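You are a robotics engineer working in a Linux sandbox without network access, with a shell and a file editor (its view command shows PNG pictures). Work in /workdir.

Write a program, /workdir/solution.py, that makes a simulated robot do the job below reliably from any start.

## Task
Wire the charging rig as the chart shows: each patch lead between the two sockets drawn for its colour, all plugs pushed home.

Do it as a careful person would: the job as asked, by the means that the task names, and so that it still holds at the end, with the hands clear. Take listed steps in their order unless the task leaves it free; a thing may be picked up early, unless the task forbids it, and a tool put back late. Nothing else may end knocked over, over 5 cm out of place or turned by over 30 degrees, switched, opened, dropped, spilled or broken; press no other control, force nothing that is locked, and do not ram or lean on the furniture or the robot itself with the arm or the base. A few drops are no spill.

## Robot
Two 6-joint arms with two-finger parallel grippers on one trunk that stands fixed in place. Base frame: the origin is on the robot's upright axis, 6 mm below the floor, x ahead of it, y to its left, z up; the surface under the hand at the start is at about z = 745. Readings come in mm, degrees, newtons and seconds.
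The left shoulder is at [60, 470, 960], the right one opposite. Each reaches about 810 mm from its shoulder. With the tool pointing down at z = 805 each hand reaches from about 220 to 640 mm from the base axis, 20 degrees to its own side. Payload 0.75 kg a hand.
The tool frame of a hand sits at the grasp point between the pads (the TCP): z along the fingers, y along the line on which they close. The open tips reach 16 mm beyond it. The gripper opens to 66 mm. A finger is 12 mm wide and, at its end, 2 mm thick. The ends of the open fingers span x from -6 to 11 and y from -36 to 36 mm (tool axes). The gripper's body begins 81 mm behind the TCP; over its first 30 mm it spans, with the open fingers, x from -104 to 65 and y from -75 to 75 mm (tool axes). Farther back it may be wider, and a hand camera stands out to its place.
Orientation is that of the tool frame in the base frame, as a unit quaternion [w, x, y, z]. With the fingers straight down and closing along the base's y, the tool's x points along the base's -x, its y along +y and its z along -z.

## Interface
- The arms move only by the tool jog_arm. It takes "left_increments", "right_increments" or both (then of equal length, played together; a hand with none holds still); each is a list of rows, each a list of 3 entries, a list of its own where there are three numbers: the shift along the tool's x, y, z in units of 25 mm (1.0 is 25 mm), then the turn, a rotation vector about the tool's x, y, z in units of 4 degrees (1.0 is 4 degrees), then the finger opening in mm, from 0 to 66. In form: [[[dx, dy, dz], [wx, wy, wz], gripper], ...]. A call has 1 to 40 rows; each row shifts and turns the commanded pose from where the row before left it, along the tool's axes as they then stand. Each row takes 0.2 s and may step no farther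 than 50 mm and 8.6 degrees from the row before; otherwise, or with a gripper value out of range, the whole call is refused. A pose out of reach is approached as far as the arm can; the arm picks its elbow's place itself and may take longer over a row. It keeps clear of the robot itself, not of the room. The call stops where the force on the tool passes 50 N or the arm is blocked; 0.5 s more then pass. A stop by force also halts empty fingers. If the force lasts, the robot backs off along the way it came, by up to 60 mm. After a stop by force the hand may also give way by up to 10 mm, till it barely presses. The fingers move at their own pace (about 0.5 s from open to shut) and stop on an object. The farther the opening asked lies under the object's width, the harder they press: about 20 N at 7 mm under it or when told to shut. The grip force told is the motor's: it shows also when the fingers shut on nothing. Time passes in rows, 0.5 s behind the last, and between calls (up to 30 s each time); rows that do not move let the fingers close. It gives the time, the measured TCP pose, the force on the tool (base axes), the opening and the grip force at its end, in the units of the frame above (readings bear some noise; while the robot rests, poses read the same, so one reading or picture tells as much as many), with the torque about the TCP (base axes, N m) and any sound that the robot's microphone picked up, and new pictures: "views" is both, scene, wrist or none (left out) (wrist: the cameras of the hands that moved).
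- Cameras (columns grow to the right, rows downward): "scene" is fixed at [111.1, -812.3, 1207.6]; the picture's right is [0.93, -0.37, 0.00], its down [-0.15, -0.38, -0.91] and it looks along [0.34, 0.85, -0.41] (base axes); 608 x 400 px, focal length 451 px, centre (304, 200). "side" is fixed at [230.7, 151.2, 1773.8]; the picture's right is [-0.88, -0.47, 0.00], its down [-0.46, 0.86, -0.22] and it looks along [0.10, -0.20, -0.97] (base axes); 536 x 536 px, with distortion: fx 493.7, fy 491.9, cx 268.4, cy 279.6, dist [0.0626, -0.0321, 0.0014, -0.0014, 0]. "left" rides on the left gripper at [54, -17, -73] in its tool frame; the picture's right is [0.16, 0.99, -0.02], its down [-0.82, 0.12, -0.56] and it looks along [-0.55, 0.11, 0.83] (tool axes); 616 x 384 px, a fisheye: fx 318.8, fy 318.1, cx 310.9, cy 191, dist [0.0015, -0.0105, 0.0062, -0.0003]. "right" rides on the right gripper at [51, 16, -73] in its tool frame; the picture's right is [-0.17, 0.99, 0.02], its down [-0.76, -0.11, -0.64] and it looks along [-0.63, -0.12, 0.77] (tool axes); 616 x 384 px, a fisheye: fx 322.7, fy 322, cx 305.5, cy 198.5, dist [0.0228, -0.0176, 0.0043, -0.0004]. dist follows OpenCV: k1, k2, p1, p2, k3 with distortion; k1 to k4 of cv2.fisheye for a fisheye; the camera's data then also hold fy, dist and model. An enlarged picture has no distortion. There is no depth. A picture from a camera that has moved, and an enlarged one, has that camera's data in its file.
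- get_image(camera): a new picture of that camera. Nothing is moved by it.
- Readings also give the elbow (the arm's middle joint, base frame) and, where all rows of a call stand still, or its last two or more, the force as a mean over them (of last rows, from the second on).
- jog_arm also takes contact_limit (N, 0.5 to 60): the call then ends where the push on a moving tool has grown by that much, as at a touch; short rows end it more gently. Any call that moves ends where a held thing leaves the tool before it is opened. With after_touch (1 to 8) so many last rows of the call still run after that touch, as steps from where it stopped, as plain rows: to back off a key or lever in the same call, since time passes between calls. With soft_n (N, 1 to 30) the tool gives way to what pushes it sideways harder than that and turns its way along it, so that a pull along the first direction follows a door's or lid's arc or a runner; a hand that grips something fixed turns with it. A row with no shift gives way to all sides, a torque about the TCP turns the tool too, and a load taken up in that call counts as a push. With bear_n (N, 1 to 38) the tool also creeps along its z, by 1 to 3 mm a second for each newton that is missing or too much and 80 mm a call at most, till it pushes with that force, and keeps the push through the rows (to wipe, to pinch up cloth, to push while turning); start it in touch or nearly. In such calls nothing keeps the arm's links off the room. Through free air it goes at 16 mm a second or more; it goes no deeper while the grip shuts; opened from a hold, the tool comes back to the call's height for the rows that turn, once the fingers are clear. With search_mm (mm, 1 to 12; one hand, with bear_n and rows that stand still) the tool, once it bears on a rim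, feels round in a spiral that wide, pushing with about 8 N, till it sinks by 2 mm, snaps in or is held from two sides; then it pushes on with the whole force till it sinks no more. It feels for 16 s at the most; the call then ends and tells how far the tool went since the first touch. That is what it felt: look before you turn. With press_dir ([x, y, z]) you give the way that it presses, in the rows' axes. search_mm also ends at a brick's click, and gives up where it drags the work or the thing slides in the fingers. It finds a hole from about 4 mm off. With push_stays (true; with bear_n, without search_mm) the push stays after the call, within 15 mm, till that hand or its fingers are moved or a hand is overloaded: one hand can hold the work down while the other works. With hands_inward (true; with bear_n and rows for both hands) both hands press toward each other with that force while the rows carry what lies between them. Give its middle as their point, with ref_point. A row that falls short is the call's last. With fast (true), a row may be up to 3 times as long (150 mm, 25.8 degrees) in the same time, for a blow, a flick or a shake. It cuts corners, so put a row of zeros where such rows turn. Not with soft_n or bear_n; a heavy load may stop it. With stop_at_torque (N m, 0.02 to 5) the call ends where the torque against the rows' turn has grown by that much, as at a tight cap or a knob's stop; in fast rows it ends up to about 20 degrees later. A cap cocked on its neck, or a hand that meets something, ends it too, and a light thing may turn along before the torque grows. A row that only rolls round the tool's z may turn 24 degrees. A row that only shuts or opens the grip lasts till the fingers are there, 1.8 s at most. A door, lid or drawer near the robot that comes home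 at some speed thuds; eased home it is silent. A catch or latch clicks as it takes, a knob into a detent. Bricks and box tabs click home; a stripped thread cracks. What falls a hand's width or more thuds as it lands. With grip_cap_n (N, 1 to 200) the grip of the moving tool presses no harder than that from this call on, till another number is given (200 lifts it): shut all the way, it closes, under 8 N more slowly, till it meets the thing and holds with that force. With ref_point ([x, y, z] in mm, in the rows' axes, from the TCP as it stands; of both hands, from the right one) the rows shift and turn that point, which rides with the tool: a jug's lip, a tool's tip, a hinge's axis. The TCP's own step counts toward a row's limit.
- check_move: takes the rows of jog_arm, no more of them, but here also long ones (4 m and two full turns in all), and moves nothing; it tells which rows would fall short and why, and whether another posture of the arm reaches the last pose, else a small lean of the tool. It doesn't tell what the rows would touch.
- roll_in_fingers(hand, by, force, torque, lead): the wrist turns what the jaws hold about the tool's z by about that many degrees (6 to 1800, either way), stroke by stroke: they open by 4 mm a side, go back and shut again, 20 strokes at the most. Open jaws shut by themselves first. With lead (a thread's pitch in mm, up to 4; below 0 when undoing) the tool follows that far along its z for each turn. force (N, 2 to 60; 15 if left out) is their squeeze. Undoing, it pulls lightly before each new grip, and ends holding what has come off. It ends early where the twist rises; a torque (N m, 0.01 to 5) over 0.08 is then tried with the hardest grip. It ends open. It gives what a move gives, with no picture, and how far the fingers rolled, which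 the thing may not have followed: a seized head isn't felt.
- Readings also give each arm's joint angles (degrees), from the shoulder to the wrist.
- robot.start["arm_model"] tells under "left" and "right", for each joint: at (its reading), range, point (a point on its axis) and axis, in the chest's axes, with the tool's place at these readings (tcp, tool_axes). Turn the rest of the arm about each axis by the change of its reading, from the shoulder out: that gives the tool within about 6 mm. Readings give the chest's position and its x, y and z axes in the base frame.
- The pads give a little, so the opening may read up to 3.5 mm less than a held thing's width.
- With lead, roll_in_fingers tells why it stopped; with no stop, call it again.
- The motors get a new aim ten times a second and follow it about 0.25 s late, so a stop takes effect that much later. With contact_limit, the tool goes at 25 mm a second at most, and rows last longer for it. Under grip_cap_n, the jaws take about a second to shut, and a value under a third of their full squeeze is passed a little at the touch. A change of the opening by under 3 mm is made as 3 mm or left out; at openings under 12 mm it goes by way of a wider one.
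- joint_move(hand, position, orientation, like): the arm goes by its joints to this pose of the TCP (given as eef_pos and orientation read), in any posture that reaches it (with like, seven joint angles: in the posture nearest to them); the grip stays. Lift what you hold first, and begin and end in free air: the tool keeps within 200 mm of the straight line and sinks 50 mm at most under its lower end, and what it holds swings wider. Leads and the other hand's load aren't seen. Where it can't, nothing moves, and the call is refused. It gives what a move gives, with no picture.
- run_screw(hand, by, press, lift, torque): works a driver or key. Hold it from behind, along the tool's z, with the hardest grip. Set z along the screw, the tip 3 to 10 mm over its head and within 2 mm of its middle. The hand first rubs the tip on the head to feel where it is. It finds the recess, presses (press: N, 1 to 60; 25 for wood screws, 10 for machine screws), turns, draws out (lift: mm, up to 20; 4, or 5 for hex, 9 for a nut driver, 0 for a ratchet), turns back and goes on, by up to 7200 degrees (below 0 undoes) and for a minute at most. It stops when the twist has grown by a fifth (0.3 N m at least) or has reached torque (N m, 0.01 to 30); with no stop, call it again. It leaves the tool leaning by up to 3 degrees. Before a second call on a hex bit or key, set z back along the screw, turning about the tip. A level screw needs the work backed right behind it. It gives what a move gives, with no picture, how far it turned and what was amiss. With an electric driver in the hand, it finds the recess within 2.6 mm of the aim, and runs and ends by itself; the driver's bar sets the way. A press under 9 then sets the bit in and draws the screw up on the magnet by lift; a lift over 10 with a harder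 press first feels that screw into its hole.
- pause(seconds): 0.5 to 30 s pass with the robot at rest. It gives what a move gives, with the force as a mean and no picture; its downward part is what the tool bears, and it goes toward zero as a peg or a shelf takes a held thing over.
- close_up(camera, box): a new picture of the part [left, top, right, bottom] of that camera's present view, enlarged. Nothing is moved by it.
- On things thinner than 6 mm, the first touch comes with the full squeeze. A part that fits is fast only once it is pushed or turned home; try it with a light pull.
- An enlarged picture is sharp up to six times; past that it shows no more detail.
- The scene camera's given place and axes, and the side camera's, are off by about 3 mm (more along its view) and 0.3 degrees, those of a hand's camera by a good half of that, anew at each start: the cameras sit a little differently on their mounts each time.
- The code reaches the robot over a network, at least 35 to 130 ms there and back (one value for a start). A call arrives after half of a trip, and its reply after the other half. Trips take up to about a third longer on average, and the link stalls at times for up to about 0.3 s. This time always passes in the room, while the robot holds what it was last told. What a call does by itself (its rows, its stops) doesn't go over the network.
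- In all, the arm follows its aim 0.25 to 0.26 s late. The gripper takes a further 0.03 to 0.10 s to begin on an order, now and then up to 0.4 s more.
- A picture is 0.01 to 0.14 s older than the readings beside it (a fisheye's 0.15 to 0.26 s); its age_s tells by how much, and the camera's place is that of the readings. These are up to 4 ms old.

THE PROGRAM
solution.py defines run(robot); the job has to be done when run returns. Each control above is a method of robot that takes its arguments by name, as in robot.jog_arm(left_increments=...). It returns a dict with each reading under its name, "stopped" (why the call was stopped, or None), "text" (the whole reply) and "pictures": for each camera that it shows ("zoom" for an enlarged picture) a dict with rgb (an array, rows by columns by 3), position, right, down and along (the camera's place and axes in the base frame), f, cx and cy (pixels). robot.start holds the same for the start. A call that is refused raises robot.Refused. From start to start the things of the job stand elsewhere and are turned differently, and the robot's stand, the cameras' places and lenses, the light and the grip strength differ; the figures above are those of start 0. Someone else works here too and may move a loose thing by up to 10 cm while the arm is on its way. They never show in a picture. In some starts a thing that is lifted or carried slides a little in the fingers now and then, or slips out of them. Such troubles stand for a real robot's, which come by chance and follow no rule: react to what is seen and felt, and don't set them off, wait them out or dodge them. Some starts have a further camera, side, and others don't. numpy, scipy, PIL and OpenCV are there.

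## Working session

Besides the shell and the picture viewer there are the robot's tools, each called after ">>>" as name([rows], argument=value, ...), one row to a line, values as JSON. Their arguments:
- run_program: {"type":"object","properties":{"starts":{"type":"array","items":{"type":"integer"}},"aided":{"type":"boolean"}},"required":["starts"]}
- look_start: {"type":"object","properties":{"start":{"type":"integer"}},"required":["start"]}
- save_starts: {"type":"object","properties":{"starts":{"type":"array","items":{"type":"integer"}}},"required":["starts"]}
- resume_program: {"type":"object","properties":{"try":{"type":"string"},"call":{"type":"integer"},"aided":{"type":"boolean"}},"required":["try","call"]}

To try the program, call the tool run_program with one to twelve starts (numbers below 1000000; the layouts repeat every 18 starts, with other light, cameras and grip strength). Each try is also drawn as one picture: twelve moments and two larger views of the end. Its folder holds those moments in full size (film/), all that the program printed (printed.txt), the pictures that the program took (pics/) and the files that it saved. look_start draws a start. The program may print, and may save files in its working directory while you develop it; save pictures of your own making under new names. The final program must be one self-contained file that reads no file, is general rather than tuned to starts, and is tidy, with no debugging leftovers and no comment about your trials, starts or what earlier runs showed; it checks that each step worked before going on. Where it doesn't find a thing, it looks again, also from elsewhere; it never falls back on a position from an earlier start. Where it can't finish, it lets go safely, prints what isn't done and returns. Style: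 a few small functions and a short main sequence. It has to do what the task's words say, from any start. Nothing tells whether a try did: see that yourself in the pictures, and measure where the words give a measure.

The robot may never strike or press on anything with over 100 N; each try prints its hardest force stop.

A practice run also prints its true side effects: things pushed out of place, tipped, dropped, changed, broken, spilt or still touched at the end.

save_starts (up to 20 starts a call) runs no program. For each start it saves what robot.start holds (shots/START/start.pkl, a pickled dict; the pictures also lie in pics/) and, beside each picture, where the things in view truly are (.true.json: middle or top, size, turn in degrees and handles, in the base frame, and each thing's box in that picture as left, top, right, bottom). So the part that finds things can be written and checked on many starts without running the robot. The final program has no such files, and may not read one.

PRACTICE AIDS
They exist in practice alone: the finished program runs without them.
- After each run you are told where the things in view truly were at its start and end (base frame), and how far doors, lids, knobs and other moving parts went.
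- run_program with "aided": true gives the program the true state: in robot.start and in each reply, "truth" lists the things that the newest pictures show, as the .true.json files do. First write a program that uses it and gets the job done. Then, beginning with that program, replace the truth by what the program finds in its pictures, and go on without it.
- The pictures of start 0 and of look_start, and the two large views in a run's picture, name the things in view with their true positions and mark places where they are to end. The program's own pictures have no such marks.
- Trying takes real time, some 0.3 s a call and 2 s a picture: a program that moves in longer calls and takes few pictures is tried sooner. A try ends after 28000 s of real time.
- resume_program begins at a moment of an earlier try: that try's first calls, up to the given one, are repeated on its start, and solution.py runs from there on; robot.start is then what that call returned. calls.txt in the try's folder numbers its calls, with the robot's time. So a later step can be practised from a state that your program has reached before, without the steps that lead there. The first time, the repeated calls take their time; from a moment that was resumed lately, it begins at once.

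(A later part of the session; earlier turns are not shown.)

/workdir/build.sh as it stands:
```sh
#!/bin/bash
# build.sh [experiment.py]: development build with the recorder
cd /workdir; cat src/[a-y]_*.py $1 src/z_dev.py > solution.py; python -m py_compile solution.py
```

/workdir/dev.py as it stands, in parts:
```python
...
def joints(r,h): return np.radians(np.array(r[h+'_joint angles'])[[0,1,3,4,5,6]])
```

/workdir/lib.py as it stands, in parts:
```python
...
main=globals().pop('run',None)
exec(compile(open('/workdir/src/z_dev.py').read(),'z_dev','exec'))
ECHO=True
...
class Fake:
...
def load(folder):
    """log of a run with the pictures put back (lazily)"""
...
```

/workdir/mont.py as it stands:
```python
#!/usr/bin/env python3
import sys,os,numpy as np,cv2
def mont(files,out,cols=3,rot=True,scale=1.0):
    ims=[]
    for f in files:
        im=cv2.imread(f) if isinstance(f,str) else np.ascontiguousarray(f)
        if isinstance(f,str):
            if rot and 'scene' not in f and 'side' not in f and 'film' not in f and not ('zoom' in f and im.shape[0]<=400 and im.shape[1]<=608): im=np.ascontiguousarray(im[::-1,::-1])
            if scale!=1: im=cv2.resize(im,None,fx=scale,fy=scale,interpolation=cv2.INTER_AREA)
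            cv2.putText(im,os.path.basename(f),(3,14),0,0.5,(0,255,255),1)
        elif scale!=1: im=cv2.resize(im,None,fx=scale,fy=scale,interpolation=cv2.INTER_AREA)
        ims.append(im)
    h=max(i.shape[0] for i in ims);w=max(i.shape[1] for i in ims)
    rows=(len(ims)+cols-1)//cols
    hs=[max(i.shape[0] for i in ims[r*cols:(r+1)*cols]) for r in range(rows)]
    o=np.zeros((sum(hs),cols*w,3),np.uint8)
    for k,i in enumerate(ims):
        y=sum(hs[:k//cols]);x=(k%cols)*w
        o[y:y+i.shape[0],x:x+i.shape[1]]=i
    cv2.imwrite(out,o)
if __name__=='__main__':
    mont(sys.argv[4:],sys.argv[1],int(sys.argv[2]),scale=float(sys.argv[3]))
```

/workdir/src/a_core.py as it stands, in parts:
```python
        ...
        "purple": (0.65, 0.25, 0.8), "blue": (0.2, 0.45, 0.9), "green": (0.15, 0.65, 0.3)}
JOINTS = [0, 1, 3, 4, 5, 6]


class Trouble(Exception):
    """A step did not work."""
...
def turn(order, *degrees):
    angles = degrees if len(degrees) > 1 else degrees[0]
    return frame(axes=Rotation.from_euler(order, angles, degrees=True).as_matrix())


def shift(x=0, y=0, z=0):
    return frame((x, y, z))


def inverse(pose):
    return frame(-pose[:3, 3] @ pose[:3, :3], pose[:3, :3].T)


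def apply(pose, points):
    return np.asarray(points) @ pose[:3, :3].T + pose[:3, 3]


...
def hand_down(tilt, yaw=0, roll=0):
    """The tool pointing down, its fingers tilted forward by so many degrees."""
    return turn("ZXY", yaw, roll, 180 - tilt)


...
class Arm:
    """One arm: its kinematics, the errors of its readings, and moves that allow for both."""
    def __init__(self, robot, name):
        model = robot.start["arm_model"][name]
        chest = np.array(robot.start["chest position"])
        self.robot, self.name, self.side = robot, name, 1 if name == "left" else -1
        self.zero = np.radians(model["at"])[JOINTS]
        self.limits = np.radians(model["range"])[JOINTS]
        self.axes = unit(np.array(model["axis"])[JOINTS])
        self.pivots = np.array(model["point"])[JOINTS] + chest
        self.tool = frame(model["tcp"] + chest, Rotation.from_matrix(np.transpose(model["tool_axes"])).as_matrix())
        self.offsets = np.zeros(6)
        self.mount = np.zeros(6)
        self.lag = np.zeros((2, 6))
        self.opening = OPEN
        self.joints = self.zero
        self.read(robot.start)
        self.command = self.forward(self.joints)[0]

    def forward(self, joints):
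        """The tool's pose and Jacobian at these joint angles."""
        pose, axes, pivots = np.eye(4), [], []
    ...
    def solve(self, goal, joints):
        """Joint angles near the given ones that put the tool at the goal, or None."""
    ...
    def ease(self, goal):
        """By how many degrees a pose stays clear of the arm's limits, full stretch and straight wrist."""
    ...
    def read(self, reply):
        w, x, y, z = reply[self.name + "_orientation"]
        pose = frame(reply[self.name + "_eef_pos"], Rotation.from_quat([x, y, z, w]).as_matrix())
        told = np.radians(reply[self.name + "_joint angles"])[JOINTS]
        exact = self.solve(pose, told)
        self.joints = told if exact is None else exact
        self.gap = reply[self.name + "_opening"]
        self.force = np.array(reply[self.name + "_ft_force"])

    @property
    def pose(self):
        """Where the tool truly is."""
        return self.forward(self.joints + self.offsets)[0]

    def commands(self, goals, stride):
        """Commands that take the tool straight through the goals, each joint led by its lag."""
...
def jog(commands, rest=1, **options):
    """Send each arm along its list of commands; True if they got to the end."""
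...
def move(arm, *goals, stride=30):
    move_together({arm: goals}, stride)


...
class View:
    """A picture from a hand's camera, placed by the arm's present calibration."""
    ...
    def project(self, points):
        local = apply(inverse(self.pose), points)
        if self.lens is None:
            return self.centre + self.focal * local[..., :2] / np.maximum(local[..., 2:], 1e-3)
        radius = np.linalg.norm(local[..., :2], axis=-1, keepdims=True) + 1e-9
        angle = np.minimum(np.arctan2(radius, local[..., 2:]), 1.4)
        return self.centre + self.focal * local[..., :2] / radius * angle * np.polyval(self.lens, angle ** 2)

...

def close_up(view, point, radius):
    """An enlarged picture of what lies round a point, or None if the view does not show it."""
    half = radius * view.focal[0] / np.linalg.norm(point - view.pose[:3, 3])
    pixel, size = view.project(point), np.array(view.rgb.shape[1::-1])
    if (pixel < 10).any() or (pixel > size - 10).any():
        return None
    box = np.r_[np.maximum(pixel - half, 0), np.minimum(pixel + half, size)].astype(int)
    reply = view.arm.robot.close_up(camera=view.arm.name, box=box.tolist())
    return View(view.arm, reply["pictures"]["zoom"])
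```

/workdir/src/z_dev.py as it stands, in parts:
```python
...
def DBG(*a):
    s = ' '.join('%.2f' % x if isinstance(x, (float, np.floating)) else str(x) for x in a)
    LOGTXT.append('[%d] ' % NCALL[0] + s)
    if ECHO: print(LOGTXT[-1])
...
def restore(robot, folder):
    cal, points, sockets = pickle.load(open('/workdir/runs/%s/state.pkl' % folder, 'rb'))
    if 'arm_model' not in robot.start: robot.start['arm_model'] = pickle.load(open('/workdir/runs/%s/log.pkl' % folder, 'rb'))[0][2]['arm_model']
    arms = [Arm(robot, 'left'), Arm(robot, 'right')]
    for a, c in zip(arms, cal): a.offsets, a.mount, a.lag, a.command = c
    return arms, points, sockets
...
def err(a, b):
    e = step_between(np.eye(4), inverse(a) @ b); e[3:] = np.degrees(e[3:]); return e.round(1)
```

View /workdir/tmp/m.png

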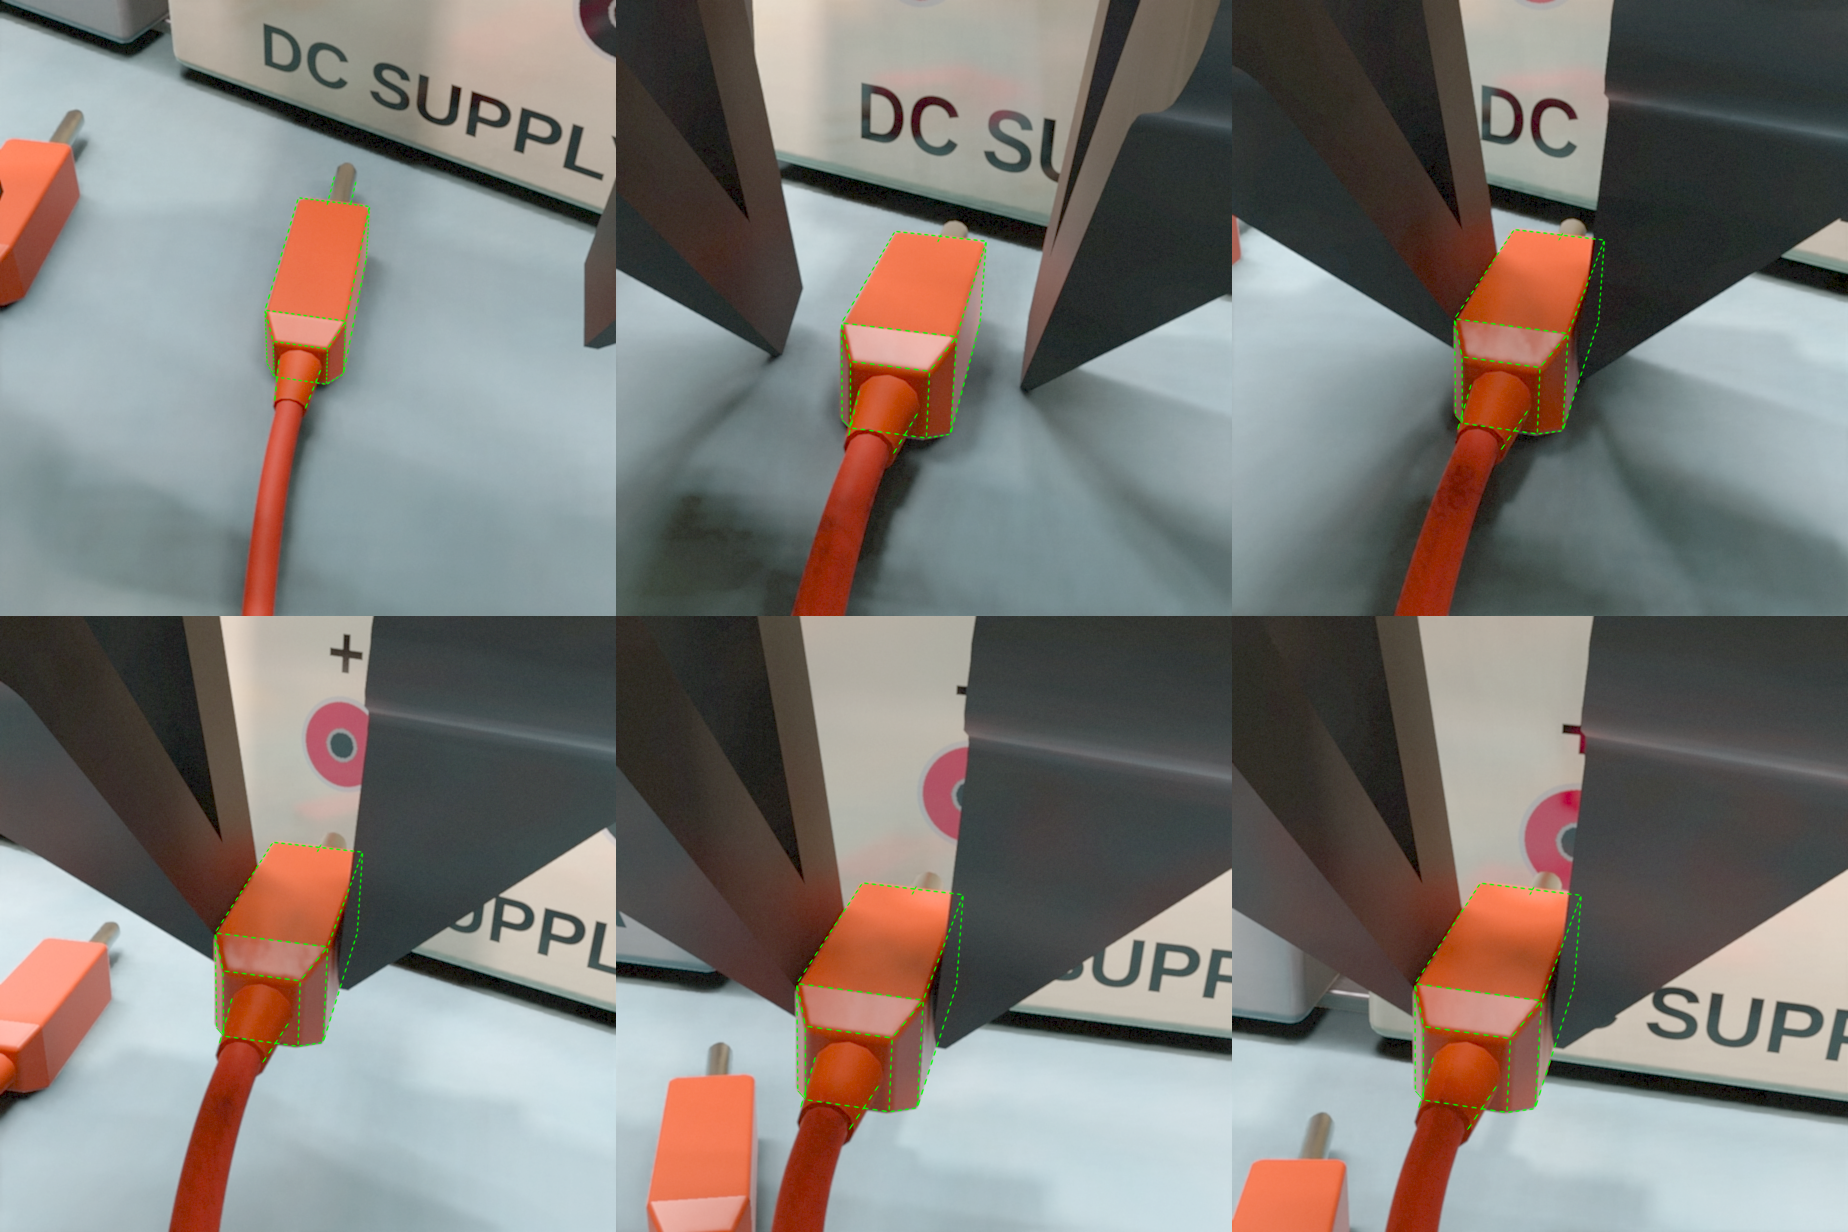

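```bash
cd /workdir && cat > e6.py <<'EOF'

BASE = '010_start0'
def run(robot):
    arms, G, S = restore(robot, '011_start0'); arm = arms[0]; arm.opening = 0
    G = shift(2.7, -1.3, 0.5) @ G
    for d in (8, 0, -6, -10):
        jog({arm: arm.commands([S[2] @ shift(-d) @ G], 50)}, rest=2)
        DBG('in', d, err(S[2], arm.pose @ inverse(G)), arm.force, arm.gap, robot.last.get('heard'))
    q0 = arm.joints.copy(); D = []
    for j, amp in enumerate((1.2, 1, 1, 2, 2, 3)):
        for s in (1, -1, 0.5, -0.5, 0):
            q = q0 + np.radians(s * amp) * np.eye(6)[j]
            jog({arm: [arm.forward(q)[0]]}, rest=3)
            J = arm.forward(arm.joints)[1]
            tau = -J.T @ np.r_[arm.force / 1000, robot.last['left_ft_torque']]
            D.append((q - arm.joints, tau)); DBG(j, s, np.degrees(q - arm.joints), tau, arm.force, robot.last.get('heard'))
    pickle.dump(D, open('D.pkl', 'wb'))
    DBG(np.degrees(arm.limits))
EOF
./build.sh e6.py
```

```text
(no output)
```

>>> resume_program(try="011_start0", call=129)

```text
start 0: the program ran to its end; ended at 199 s after 34 calls; force stops 0; side effects: rig red lead b is still touched; picture: runs/015_start0/film.png
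truly, at the start (base frame, mm): red patch lead middle [380.0, 96.0, 749.0]; red patch plug middle [471.0, 149.0, 752.0], turned -73.0 degrees; red patch plug middle [480.0, 95.0, 752.0], turned -74.0 degrees; yellow patch lead middle [392.0, 309.0, 748.0]; yellow patch plug middle [497.0, 294.0, 752.0], turned -112.0 degrees; yellow patch plug middle [478.0, 246.0, 752.0], turned -112.0 degrees; purple patch lead middle [338.0, -138.0, 748.0]; purple patch plug middle [439.0, -121.0, 752.0], turned -95.0 degrees; purple patch plug middle [434.0, -173.0, 752.0], turned -95.0 degrees; black patch lead middle [360.0, 9.0, 749.0]; black patch plug middle [458.0, -29.0, 752.0], turned -124.0 degrees; black patch plug middle [430.0, -74.0, 752.0], turned -127.0 degrees; blue patch lead middle [280.0, -362.0, 749.0]; blue patch plug middle [378.0, -331.0, 752.0], turned -87.0 degrees; blue patch plug middle [379.0, -383.0, 752.0], turned -89.0 degrees; green patch lead middle [296.0, -291.0, 748.0]
truly, at the end (base frame, mm): red patch lead middle [395.0, 121.0, 761.0]; red patch plug middle [471.0, 147.0, 752.0], turned -91.0 degrees; red patch plug middle [508.0, 119.0, 790.0], turned -94.0 degrees; yellow patch lead middle [392.0, 309.0, 748.0]; yellow patch plug middle [497.0, 294.0, 752.0], turned -112.0 degrees; yellow patch plug middle [478.0, 246.0, 752.0], turned -112.0 degrees; purple patch lead middle [338.0, -138.0, 748.0]; purple patch plug middle [439.0, -121.0, 752.0], turned -95.0 degrees; purple patch plug middle [434.0, -173.0, 752.0], turned -95.0 degrees; black patch lead middle [378.0, 34.0, 754.0]; black patch plug middle [463.0, -11.0, 753.0], turned -142.0 degrees; black patch plug middle [430.0, -74.0, 752.0], turned -137.0 degrees; blue patch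 lead middle [280.0, -362.0, 749.0]; blue patch plug middle [378.0, -331.0, 752.0], turned -87.0 degrees; blue patch plug middle [379.0, -383.0, 752.0], turned -89.0 degrees; green patch lead middle [296.0, -291.0, 748.0]
```

```bash
cd /workdir && cat runs/015_start0/dbg.txt; python -c "
import pickle,numpy as np
D=np.array(pickle.load(open('runs/015_start0/D.pkl','rb')))
for j in range(6):
    a=np.polyfit(D[:,1,j],D[:,0,j],1);print(j,1/a[0],np.degrees(a[1]),np.degrees(np.std(np.polyval(a,D[:,1,j])-D[:,0,j])))
"
```

```text
[1] in 8 [-10.8  -0.4  -0.7  -0.    0.3   0.5] [-14.7  10.7   5.7] 11.30 None
[2] in 0 [-5.3 -0.5 -0.5  0.1  0.5  0.6] [-19.5  14.1   9.5] 11.30 None
[3] in -6 [-2.5 -0.6 -1.3  0.4  1.1  0.6] [-31.7  20.6  15.2] 11.30 None
[4] in -10 [ 0.  -0.5 -1.5  0.4  1.1  0.3] [-32.4  21.1  16.1] 11.30 snap
[5] 0 1 [ 1.2   0.04  0.03 -0.11 -0.25  0.86] [ 2.74  2.9   0.57  0.75 -0.91 -0.08] [-0.3  6.1  6.1] None
[6] 0 -1 [-1.09  0.07  0.01 -0.49 -0.06  0.72] [-3.1   3.1  -1.4  -0.52 -1.22  0.14] [-13.7   4.2   8.9] None
[7] 0 0.50 [ 0.68  0.08  0.01 -0.45 -0.14  0.44] [ 0.92  0.96  0.06  0.14 -0.33 -0.03] [-0.4  2.4  2.2] None
[8] 0 -0.50 [-0.54  0.06  0.05 -0.44 -0.19  0.32] [-1.41  1.66  0.86 -0.13  0.18  0.03] [-1.8 -1.8  3.3] None
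[9] 0 0 [ 0.05  0.05  0.07 -0.42 -0.23  0.19] [ 0.31  0.52 -0.47 -0.04 -0.45  0.02] [-1.9  2.3  1.8] None
[10] 1 1 [ 0.06  1.07  0.05 -0.43 -0.23  0.2 ] [ 0.17  2.35 -0.25 -0.05 -0.81 -0.07] [-4.8  4.1  5.9] None
[11] 1 -1 [ 0.14 -0.95  0.14 -0.69 -0.24  0.72] [ 0.33  0.46  1.22  0.24  0.56 -0.04] [ 3.3 -2.  -0.3] None
[12] 1 0.50 [ 0.06  0.57 -0.01 -0.2  -0.1   0.12] [ 0.32  2.   -0.33  0.08 -0.71 -0.02] [-4.4  4.3  4.9] None
[13] 1 -0.50 [ 0.07 -0.43 -0.03 -0.19 -0.08  0.11] [-0.42  1.79  1.    0.18  0.23  0.02] [-0.7 -0.3  3. ] None
[14] 1 0 [ 0.09  0.1  -0.05 -0.3  -0.01  0.07] [ 0.04 -0.11 -1.07 -0.19 -0.55  0.04] [-3.   2.7  0.9] None
[15] 2 1 [ 0.01  0.14  0.67  0.46  0.22 -0.06] [-0.78  5.11  5.37  0.79  1.85 -0.02] [ 6.7 -7.3  6.4] None
[16] 2 -1 [ 0.23  0.16 -1.07 -0.89  0.21  0.47] [ 0.82 -2.21 -6.12 -0.72 -3.22  0.03] [-14.2  13.2   1.4] None
[17] 2 0.50 [ 0.14  0.17  0.32 -0.34  0.17  0.1 ] [-0.2   1.84  1.96  0.23  0.57 -0.04] [ 2.7 -2.9  2.5] None
[18] 2 -0.50 [ 0.12  0.11 -0.51 -0.5  -0.09  0.27] [ 0.82 -2.24 -3.97 -0.41 -1.84  0.06] [-7.4  8.  -1.1] None
[19] 2 0 [ 0.1   0.11 -0.07 -0.29  0.    0.07] [ 0.74  1.84 -0.16  0.23 -0.8  -0.01] [-2.9  3.8  4.6] None
[20] 3 1 [ 0.33  0.12  0.15  0.46 -0.08  0.55] [1.28 3.35 1.81 0.81 0.02 0.14] [1.3 2.1 5.9] None
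[21] 3 -1 [-0.16  0.1  -0.33 -0.91  0.01 -0.03] [-0.4  -1.09 -0.25 -0.28  0.03 -0.06] [ 0.9 -2.  -1.9] None
[22] 3 0.50 [ 0.23  0.17 -0.13  0.19  0.17  0.54] [ 1.34  2.77  1.54  0.75 -0.08  0.1 ] [1.6 1.8 4.9] None
[23] 3 -0.50 [ 0.05  0.14 -0.18 -0.97  0.04  0.37] [ 0.62 -2.97 -2.89 -0.44 -0.99 -0.  ] [-2.9  3.8 -3.9] None
[24] 3 0 [ 0.08  0.18 -0.27 -0.04  0.21  0.04] [ 0.56 -0.49 -0.71  0.02 -0.6   0.03] [-0.4  1.3  0. ] None
[25] 4 1 [ 0.01  0.17 -0.01 -0.23  1.42  1.05] [ 0.49 -2.72  0.82  0.22  1.5   0.15] [ 8.1 -4.5 -7.8] None
[26] 4 -1 [ 0.26  0.26 -0.4  -0.69 -1.39 -0.01] [-0.49  4.39 -0.11 -0.1  -1.54 -0.16] [-8.8  5.  11.1] None
[27] 4 0.50 [ 0.1   0.28 -0.3  -0.2   1.04  0.35] [ 0.63 -0.56  1.18  0.24  0.97  0.02] [ 5.4 -2.5 -2.9] None
[28] 4 -0.50 [ 0.21  0.28 -0.32 -0.64 -0.65  0.22] [-0.07  1.12 -0.55 -0.06 -0.92 -0.05] [-3.7  2.2  3.7] None
[29] 4 0 [ 0.18  0.25 -0.23 -0.56  0.14  0.43] [ 0.78  0.41 -0.94 -0.02 -0.64 -0.05] [-2.9  4.2  1.7] None
[30] 5 1 [ 0.1   0.26 -0.33 -0.32  0.26  1.  ] [ 0.33 -1.13 -0.61  0.04 -0.01  0.25] [ 1.1  0.6 -1.9] None
[31] 5 -1 [ 0.18  0.23 -0.25 -0.42  0.07 -0.88] [ 0.61  0.66 -0.96 -0.24 -0.82 -0.22] [-3.8  4.   2.5] None
[32] 5 0.50 [ 0.11  0.24 -0.23 -0.49  0.09  0.76] [ 0.96 -1.54 -0.67  0.08 -0.27  0.08] [ 2.2  0.4 -2.6] None
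[33] 5 -0.50 [ 0.15  0.26 -0.28 -0.45  0.13 -0.47] [ 0.65 -0.87 -1.88 -0.28 -0.94 -0.13] [-3.8  4.3 -0.2] None
[34] 5 0 [ 0.15  0.23 -0.24 -0.5   0.1   0.59] [ 0.26  0.89 -0.19  0.08 -0.53 -0.  ] [-1.8  1.8  2.5] None
[34] [[-175.  175.]
 [-104.   70.]
 [   2.  178.]
 [-175.  175.]
 [-105.  126.]
 [-175.  175.]]
[34] cpu 0.12
0 183.01957690232123 0.01783135490751148 0.1679766306091819
1 7170.1900894137225 0.14516739009478585 0.30065691726864563
2 459.23324380648444 -0.09538466965799532 0.16053327652700666
3 79.51340144806915 -0.40198291731512154 0.19731421812352704
4 260.23183795551836 0.10791873079030125 0.3986417620390802
5 18.632227116056463 0.2918671655280325 0.2780882876459714
```

```bash
cd /workdir && cat > e6.py <<'EOF'

BASE = '010_start0'
def run(robot):
    arms, G, S = restore(robot, '011_start0'); arm = arms[0]; arm.opening = 0
    G = shift(2.7, -1.3, 0.5) @ G
    K = np.array([140, 200, 350, 45, 70, 14.]); D = []
    move(arm, S[2] @ shift(-11) @ G, stride=3)
    for F in (10, 15, 20, 25, 30, 30, 35, 35, 40, 20, 0):
        q = arm.solve(S[2] @ shift(err(S[2], arm.pose @ inverse(G))[0]) @ G, arm.joints)
        J = arm.forward(q)[1]
        q = q - arm.offsets + J[:3].T @ (F * S[2][:3, 0]) / 1000 / K + arm.lag.mean(0)
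        jog({arm: [arm.forward(q)[0]]}, rest=3)
        tau = -J.T @ np.r_[arm.force / 1000, robot.last['left_ft_torque']]
        DBG('in', F, err(S[2], arm.pose @ inverse(G)), arm.force, robot.last['left_ft_torque'], robot.last.get('heard'), np.degrees(q - arm.joints), tau)
    DBG(np.degrees(arm.lag))
EOF
./build.sh e6.py
```

```text
(no output)
```

>>> resume_program(try="011_start0", call=129)

```text
start 0: the program ran to its end; ended at 170 s after 12 calls; force stops 0; side effects: rig red lead b is still touched; picture: runs/016_start0/film.png
truly, at the start (base frame, mm): red patch lead middle [380.0, 96.0, 749.0]; red patch plug middle [471.0, 149.0, 752.0], turned -73.0 degrees; red patch plug middle [480.0, 95.0, 752.0], turned -74.0 degrees; yellow patch lead middle [392.0, 309.0, 748.0]; yellow patch plug middle [497.0, 294.0, 752.0], turned -112.0 degrees; yellow patch plug middle [478.0, 246.0, 752.0], turned -112.0 degrees; purple patch lead middle [338.0, -138.0, 748.0]; purple patch plug middle [439.0, -121.0, 752.0], turned -95.0 degrees; purple patch plug middle [434.0, -173.0, 752.0], turned -95.0 degrees; black patch lead middle [360.0, 9.0, 749.0]; black patch plug middle [458.0, -29.0, 752.0], turned -124.0 degrees; black patch plug middle [430.0, -74.0, 752.0], turned -127.0 degrees; blue patch lead middle [280.0, -362.0, 749.0]; blue patch plug middle [378.0, -331.0, 752.0], turned -87.0 degrees; blue patch plug middle [379.0, -383.0, 752.0], turned -89.0 degrees; green patch lead middle [296.0, -291.0, 748.0]
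truly, at the end (base frame, mm): red patch lead middle [395.0, 124.0, 763.0]; red patch plug middle [471.0, 147.0, 752.0], turned -93.0 degrees; red patch plug middle [509.0, 119.0, 790.0], turned -94.0 degrees; yellow patch lead middle [392.0, 309.0, 748.0]; yellow patch plug middle [497.0, 294.0, 752.0], turned -112.0 degrees; yellow patch plug middle [478.0, 246.0, 752.0], turned -112.0 degrees; purple patch lead middle [338.0, -138.0, 748.0]; purple patch plug middle [439.0, -121.0, 752.0], turned -95.0 degrees; purple patch plug middle [434.0, -173.0, 752.0], turned -95.0 degrees; black patch lead middle [378.0, 36.0, 756.0]; black patch plug middle [462.0, -8.0, 754.0], turned -143.0 degrees; black patch plug middle [430.0, -73.0, 752.0], turned -138.0 degrees; blue patch lead middle [280.0, -362.0, 749.0]; blue patch plug middle [378.0, -331.0, 752.0], turned -87.0 degrees; blue patch plug middle [379.0, -383.0, 752.0], turned -89.0 degrees; green patch lead middle [296.0, -291.0, 748.0]
```

```bash
cd /workdir && cat runs/016_start0/dbg.txt
```

```text
[2] in 10 [-9.4 -0.  -0.2 -0.1 -0.1 -0.2] [-3.2 -5.1 -5.7] [0.17, 0.49, 0.09] None [-1.16 -0.92 -0.05 -1.6  -0.45  0.52] [-3.26 -3.42 -1.79 -1.05  0.22 -0.01]
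[3] in 15 [-7.7  0.3 -0.3 -0.  -0.2 -0.8] [-13.5  -1.3  -7.7] [0.22, 0.41, -0.01] None [-1.77 -0.87 -0.77 -1.95 -0.2   0.79] [-5.33 -6.07 -5.87 -1.87 -1.13  0.1 ]
[4] in 20 [-5.7  0.2 -0.1 -0.6 -0.3 -1. ] [-20.9   2.   -8.2] [-0.06, 0.39, -0.11] None [-2.23 -0.84 -1.36 -2.8   0.25  0.95] [-6.58 -7.32 -8.43 -2.57 -1.92  0.05]
[5] in 25 [-4.5  0.3  0.1 -0.4 -0.3 -1. ] [-27.1   0.5  -7.5] [0.07, 0.62, -0.02] None [-2.96 -0.91 -1.72 -3.28 -0.12  0.93] [-9.33 -7.71 -9.61 -3.29 -2.23  0.03]
[6] in 30 [-1.3  0.2 -0.1 -0.4 -0.6 -1.2] [-31.8   5.8  -7.9] [-0.18, 0.47, -0.09] snap [-3.55 -1.28 -1.75 -3.33 -0.21  0.65] [ -8.71  -8.77 -11.89  -3.56  -3.24  -0.03]
[7] in 30 [-0.1  0.3 -0.  -0.3 -0.6 -0.9] [-37.6   6.5  -7. ] [-0.09, 0.28, -0.16] None [-3.76 -1.09 -2.11 -3.03 -0.37 -0.01] [-10.49  -8.94 -13.1   -3.83  -3.72   0.08]
[8] in 35 [-0.   0.  -0.2 -0.3 -0.5 -1. ] [-44.   10.   -5.6] [-0.09, 0.45, -0.08] None [-4.47 -1.17 -2.49 -3.74 -0.67  0.13] [-11.09  -9.36 -15.16  -4.36  -4.82   0.01]
[9] in 35 [ 0.1  0.  -0.1 -0.3 -0.6 -1.1] [-44.8  10.8  -6.1] [-0.09, 0.37, -0.11] None [-4.49 -1.14 -2.59 -3.52 -0.55  0.02] [-11.05  -9.77 -15.65  -4.36  -5.     0.04]
[10] in 40 [ 0.  -0.2 -0.1 -0.3 -0.6 -0.9] [-44.4   7.2  -6.5] [0.06, 0.73, 0.22] None [-5.2  -1.34 -2.74 -4.07 -0.96 -0.27] [-12.19  -9.92 -15.18  -4.81  -4.73  -0.19]
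[11] in 20 [-0.   0.2  0.1 -0.3 -0.5 -0.9] [-25.3   3.3  -4. ] [-0.13, 0.09, -0.18] None [-2.52 -0.61 -1.87 -1.97  0.19  0.01] [-7.61 -5.38 -8.2  -2.53 -2.17  0.09]
[12] in 0 [-0.2  0.3  0.5 -0.2 -0.2 -0.6] [ 1.5  2.1 -8. ] [-0.21, -0.09, -0.25] None [ 0.08 -0.02 -0.59 -0.27  0.72  0.5 ] [ 1.22 -4.38 -2.52 -0.13 -0.33  0.11]
[12] [[ 0.08  0.86  0.59 -0.12  0.09  0.29]
 [-0.21 -1.6  -0.47 -0.55 -0.3  -0.17]]
[12] cpu 0.06
```

```bash
cd /workdir && python - <<'EOF'
s=open('src/a_core.py').read()
s=s.replace('''JOINTS = [0, 1, 3, 4, 5, 6]
''','''JOINTS = [0, 1, 3, 4, 5, 6]
STIFFNESS = np.array([140, 500, 350, 70, 350, 12]) * 1000
''')
s=s.replace('''        self.command = self.forward(self.joints)[0]

''','''        self.command = self.forward(self.joints)[0]
        self.eye = View(self, robot.start["pictures"][name])

''')
s=s.replace('''        self.force = np.array(reply[self.name + "_ft_force"])
''','''        self.force = np.array(reply[self.name + "_ft_force"])
        self.heard = reply.get("heard") or ""
''')
i=s.index('def close_up(')
s=s[:i]+'''def close_up(arm, point, radius=35):
    """An enlarged picture of what lies round a point."""
    point = apply(arm.eye.tool @ inverse(arm.pose), point)
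    half = radius * arm.eye.focal[0] / np.linalg.norm(point - arm.eye.pose[:3, 3])
    pixel, size = arm.eye.project(point), np.array(arm.eye.rgb.shape[1::-1])
    if (pixel < 10).any() or (pixel > size - 10).any():
        raise Trouble("the plug is out of the camera's view")
    box = np.r_[np.maximum(pixel - half, 0), np.minimum(pixel + half, size)].astype(int)
    return View(arm, arm.robot.close_up(camera=arm.name, box=box.tolist())["pictures"]["zoom"])
'''
open('src/a_core.py','w').write(s)
s=open('src/z_dev.py').read()
s=s.replace("""    arms = [Arm(robot, 'left'), Arm(robot, 'right')]
""","""    first = pickle.load(open('/workdir/runs/%s/log.pkl' % globals().get('BASE', folder), 'rb'))[0][2]
    rb = type('R', (), {})(); rb.start = first
    for p in first['pictures'].values(): p['rgb'] = np.zeros((384, 616, 3), np.uint8)
    arms = [Arm(rb, 'left'), Arm(rb, 'right')]
    for a in arms: a.robot = robot; a.read(robot.start)
""")
open('src/z_dev.py','w').write(s)
EOF
cat > t6.py <<'EOF'
from lib import *
st=pickle.load(open('shots/0/start.pkl','rb')); rb=Fake(st); arms=[Arm(rb,'left'),Arm(rb,'right')]
def grip(tilt, roll=0): return turn("x", roll) @ shift(-22, 0, -5.5 + abs(roll)/4.5) @ hand_down(tilt) @ shift(-11, 0, -16)
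a=arms[0]
for x in (300,400,480,550):
  print('x',x)
  for y in (-150,-100,-50,0,50,150,300,450):
    print('%5d'%y,' '.join('%4d/%2d'%max((a.ease(shift(x,y,752)@turn('z',yaw)@grip(t)),t) for t in (0,10,20,30,40,50)) for yaw in (-170,-135,-90,-60,-30,0,30,60,90,135,170)), '|', ' '.join('%4d/%2d'%max((a.ease(shift(x,y,752)@turn('z',yaw)@grip(t)),t) for t in (22,30,40,50)) for yaw in (-60,-30,0,30,60)))
for x in (460,500,540,575):
  print('sock',x,[ (y,)+max((int(a.ease(shift(x,y,790)@turn('x',-r)@grip(t))),t,r) for t in (22,30) for r in (0,12,24)) for y in (-150,-100,-50,0,300,450)])
EOF
python t6.py
```

```text
x 300
 -150 -180/50 -180/50   15/30   18/30   11/50 -180/50 -180/50 -180/50 -180/50 -180/50 -180/50 |   18/30   11/50 -180/50 -180/50 -180/50
 -100 -180/50   -1/30   24/20   26/20   26/30    0/30 -180/50 -180/50 -180/50 -180/50 -180/50 |   23/22   26/30    0/30 -180/50 -180/50
  -50    8/ 0   20/20   30/10   32/10   28/10   23/30   10/ 0    6/ 0    4/ 0  -10/ 0  -10/ 0 |   15/22   25/22   23/30   -2/22 -180/50
    0   29/ 0   36/20   34/ 0   35/ 0   34/ 0   38/10   30/ 0   28/ 0   27/ 0  -10/10  -10/10 |    8/22   18/22   37/40   23/22    1/22
   50   39/10   40/40   37/ 0   37/ 0   37/ 0   37/ 0   41/20   39/ 0   38/ 0  -10/30  -10/40 |    2/22   11/22   33/40   40/22   25/22
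  150   35/10   45/50   25/ 0   25/ 0   25/ 0   26/ 0   44/40   47/30   37/10  -10/50  -10/50 |   -6/22    1/30   26/40   44/40   47/30
  300   15/ 0   36/30   19/40   13/ 0   13/ 0   13/ 0   28/40   34/30   35/20   -1/ 0  -10/50 |   -1/22  -21/22    2/22   28/40   34/30
  450   -9/40   26/20   27/30   16/30    7/ 0    7/ 0    7/ 0   19/30   30/30   21/10   -9/ 0 |   16/30  -10/50  -27/22    3/22   19/30
x 400
 -150 -180/50 -180/50    3/50    8/40    1/50 -180/50 -180/50 -180/50 -180/50 -180/50 -180/50 |    8/40    1/50 -180/50 -180/50 -180/50
 -100 -180/50 -180/50   17/50   17/30   18/40  -10/50 -180/50 -180/50 -180/50 -180/50 -180/50 |   17/30   18/40  -10/50 -180/50 -180/50
  -50 -180/50 -180/50   24/30   25/20   21/20   11/40 -180/50 -180/50 -180/50 -180/50 -180/50 |   23/22   23/22   11/40 -180/50 -180/50
    0    2/ 0    9/10   29/20   29/10   27/10   29/30    7/10    3/ 0    0/ 0  -10/ 0  -10/ 0 |   16/22   21/22   29/30    5/22 -180/50
   50   23/ 0   27/10   34/10   30/ 0   31/10   36/10   28/10   24/ 0   22/ 0  -10/10  -10/10 |   10/22   14/22   29/22   26/22    3/22
  150   41/10   43/20   35/ 0   34/ 0   34/ 0   35/ 0   42/40   41/10   40/10  -10/30  -10/40 |    3/22    2/22   20/40   42/40   39/22
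  300  -10/20   49/30   31/40   23/ 0   23/ 0   23/ 0   27/40   46/50   50/30   15/ 0  -10/50 |    7/30  -10/22    2/30   27/40   46/50
  450   -5/30   38/20   42/40   25/40   18/ 0   18/ 0   18/ 0   30/40   46/40   32/10   -7/ 0 |   25/40    0/22  -16/22    3/30   30/40
x 480
 -150 -180/50 -180/50 -180/50   -3/50  -10/50 -180/50 -180/50 -180/50 -180/50 -180/50 -180/50 |   -3/50  -10/50 -180/50 -180/50 -180/50
 -100 -180/50 -180/50   -5/50    9/40    7/50 -180/50 -180/50 -180/50 -180/50 -180/50 -180/50 |    9/40    7/50 -180/50 -180/50 -180/50
  -50 -180/50 -180/50   10/50   17/30   13/30   -5/50 -180/50 -180/50 -180/50 -180/50 -180/50 |   17/30   13/30   -5/50 -180/50 -180/50
    0 -180/50 -180/50   21/40   21/20   20/20   16/40 -180/50 -180/50 -180/50 -180/50 -180/50 |   23/22   22/22   16/40 -180/50 -180/50
   50  -10/ 0   -4/ 0   29/30   23/20   23/20   29/30    5/20   -7/ 0  -10/ 0  -13/ 0  -32/ 0 |   20/22   20/22   29/30    5/22 -180/50
  150   28/ 0   30/ 0   36/10   34/ 0   35/ 0   34/ 0   38/20   30/ 0   28/ 0   -4/ 0  -10/10 |   13/22    8/22   20/22   38/22   20/22
  300  -10/30   42/10   37/40   32/ 0   32/ 0   32/ 0   33/ 0   42/40   42/10   25/ 0  -10/30 |   12/22    0/22    4/22   26/40   42/40
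  450  -10/40   44/20   46/40   28/40   28/ 0   28/ 0   28/ 0   32/40   44/30   42/10   -5/ 0 |   28/40    4/22   -5/22    7/30   32/40
x 550
 -150 -180/50 -180/50 -180/50 -180/50 -180/50 -180/50 -180/50 -180/50 -180/50 -180/50 -180/50 | -180/50 -180/50 -180/50 -180/50 -180/50
 -100 -180/50 -180/50 -180/50   -6/50  -10/50 -180/50 -180/50 -180/50 -180/50 -180/50 -180/50 |   -6/50  -10/50 -180/50 -180/50 -180/50
  -50 -180/50 -180/50  -10/50    4/40    5/50 -180/50 -180/50 -180/50 -180/50 -180/50 -180/50 |    4/40    5/50 -180/50 -180/50 -180/50
    0 -180/50 -180/50   -3/50   10/30   11/30    0/50 -180/50 -180/50 -180/50 -180/50 -180/50 |   10/30   11/30    0/50 -180/50 -180/50
   50 -180/50 -180/50    8/40   19/30   15/30   16/40 -180/50 -180/50 -180/50 -180/50 -180/50 |   19/30   17/22   16/40 -180/50 -180/50
  150   -3/ 0    0/ 0   25/30   26/20   27/10   28/20   20/30    2/ 0   -2/ 0   -6/ 0  -10/ 0 |   23/22   17/22   26/22   20/30  -10/22
  300   31/ 0   32/ 0   39/20   37/ 0   38/ 0   38/ 0   37/ 0   36/10   33/ 0   30/ 0  -10/20 |   21/22    8/22   10/22   26/40   35/22
  450  -10/20   41/ 0   41/10   38/ 0   38/ 0   38/ 0   38/ 0   39/ 0   42/10   41/ 0   -4/ 0 |   31/40   11/22    3/22   13/22   35/40
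sock 460 [(-150, -180, 30, 24), (-100, 13, 30, 24), (-50, 21, 30, 12), (0, 27, 22, 12), (300, 8, 22, 0), (450, 15, 22, 24)]
sock 500 [(-150, -180, 30, 24), (-100, 0, 30, 24), (-50, 19, 22, 24), (0, 25, 30, 12), (300, 11, 22, 0), (450, 16, 22, 24)]
sock 540 [(-150, -180, 30, 24), (-100, -180, 30, 24), (-50, 11, 30, 24), (0, 19, 22, 24), (300, 14, 22, 0), (450, 18, 22, 24)]
sock 575 [(-150, -180, 30, 24), (-100, -180, 30, 24), (-50, -4, 30, 24), (0, 16, 30, 24), (300, 18, 22, 0), (450, 21, 22, 24)]
```

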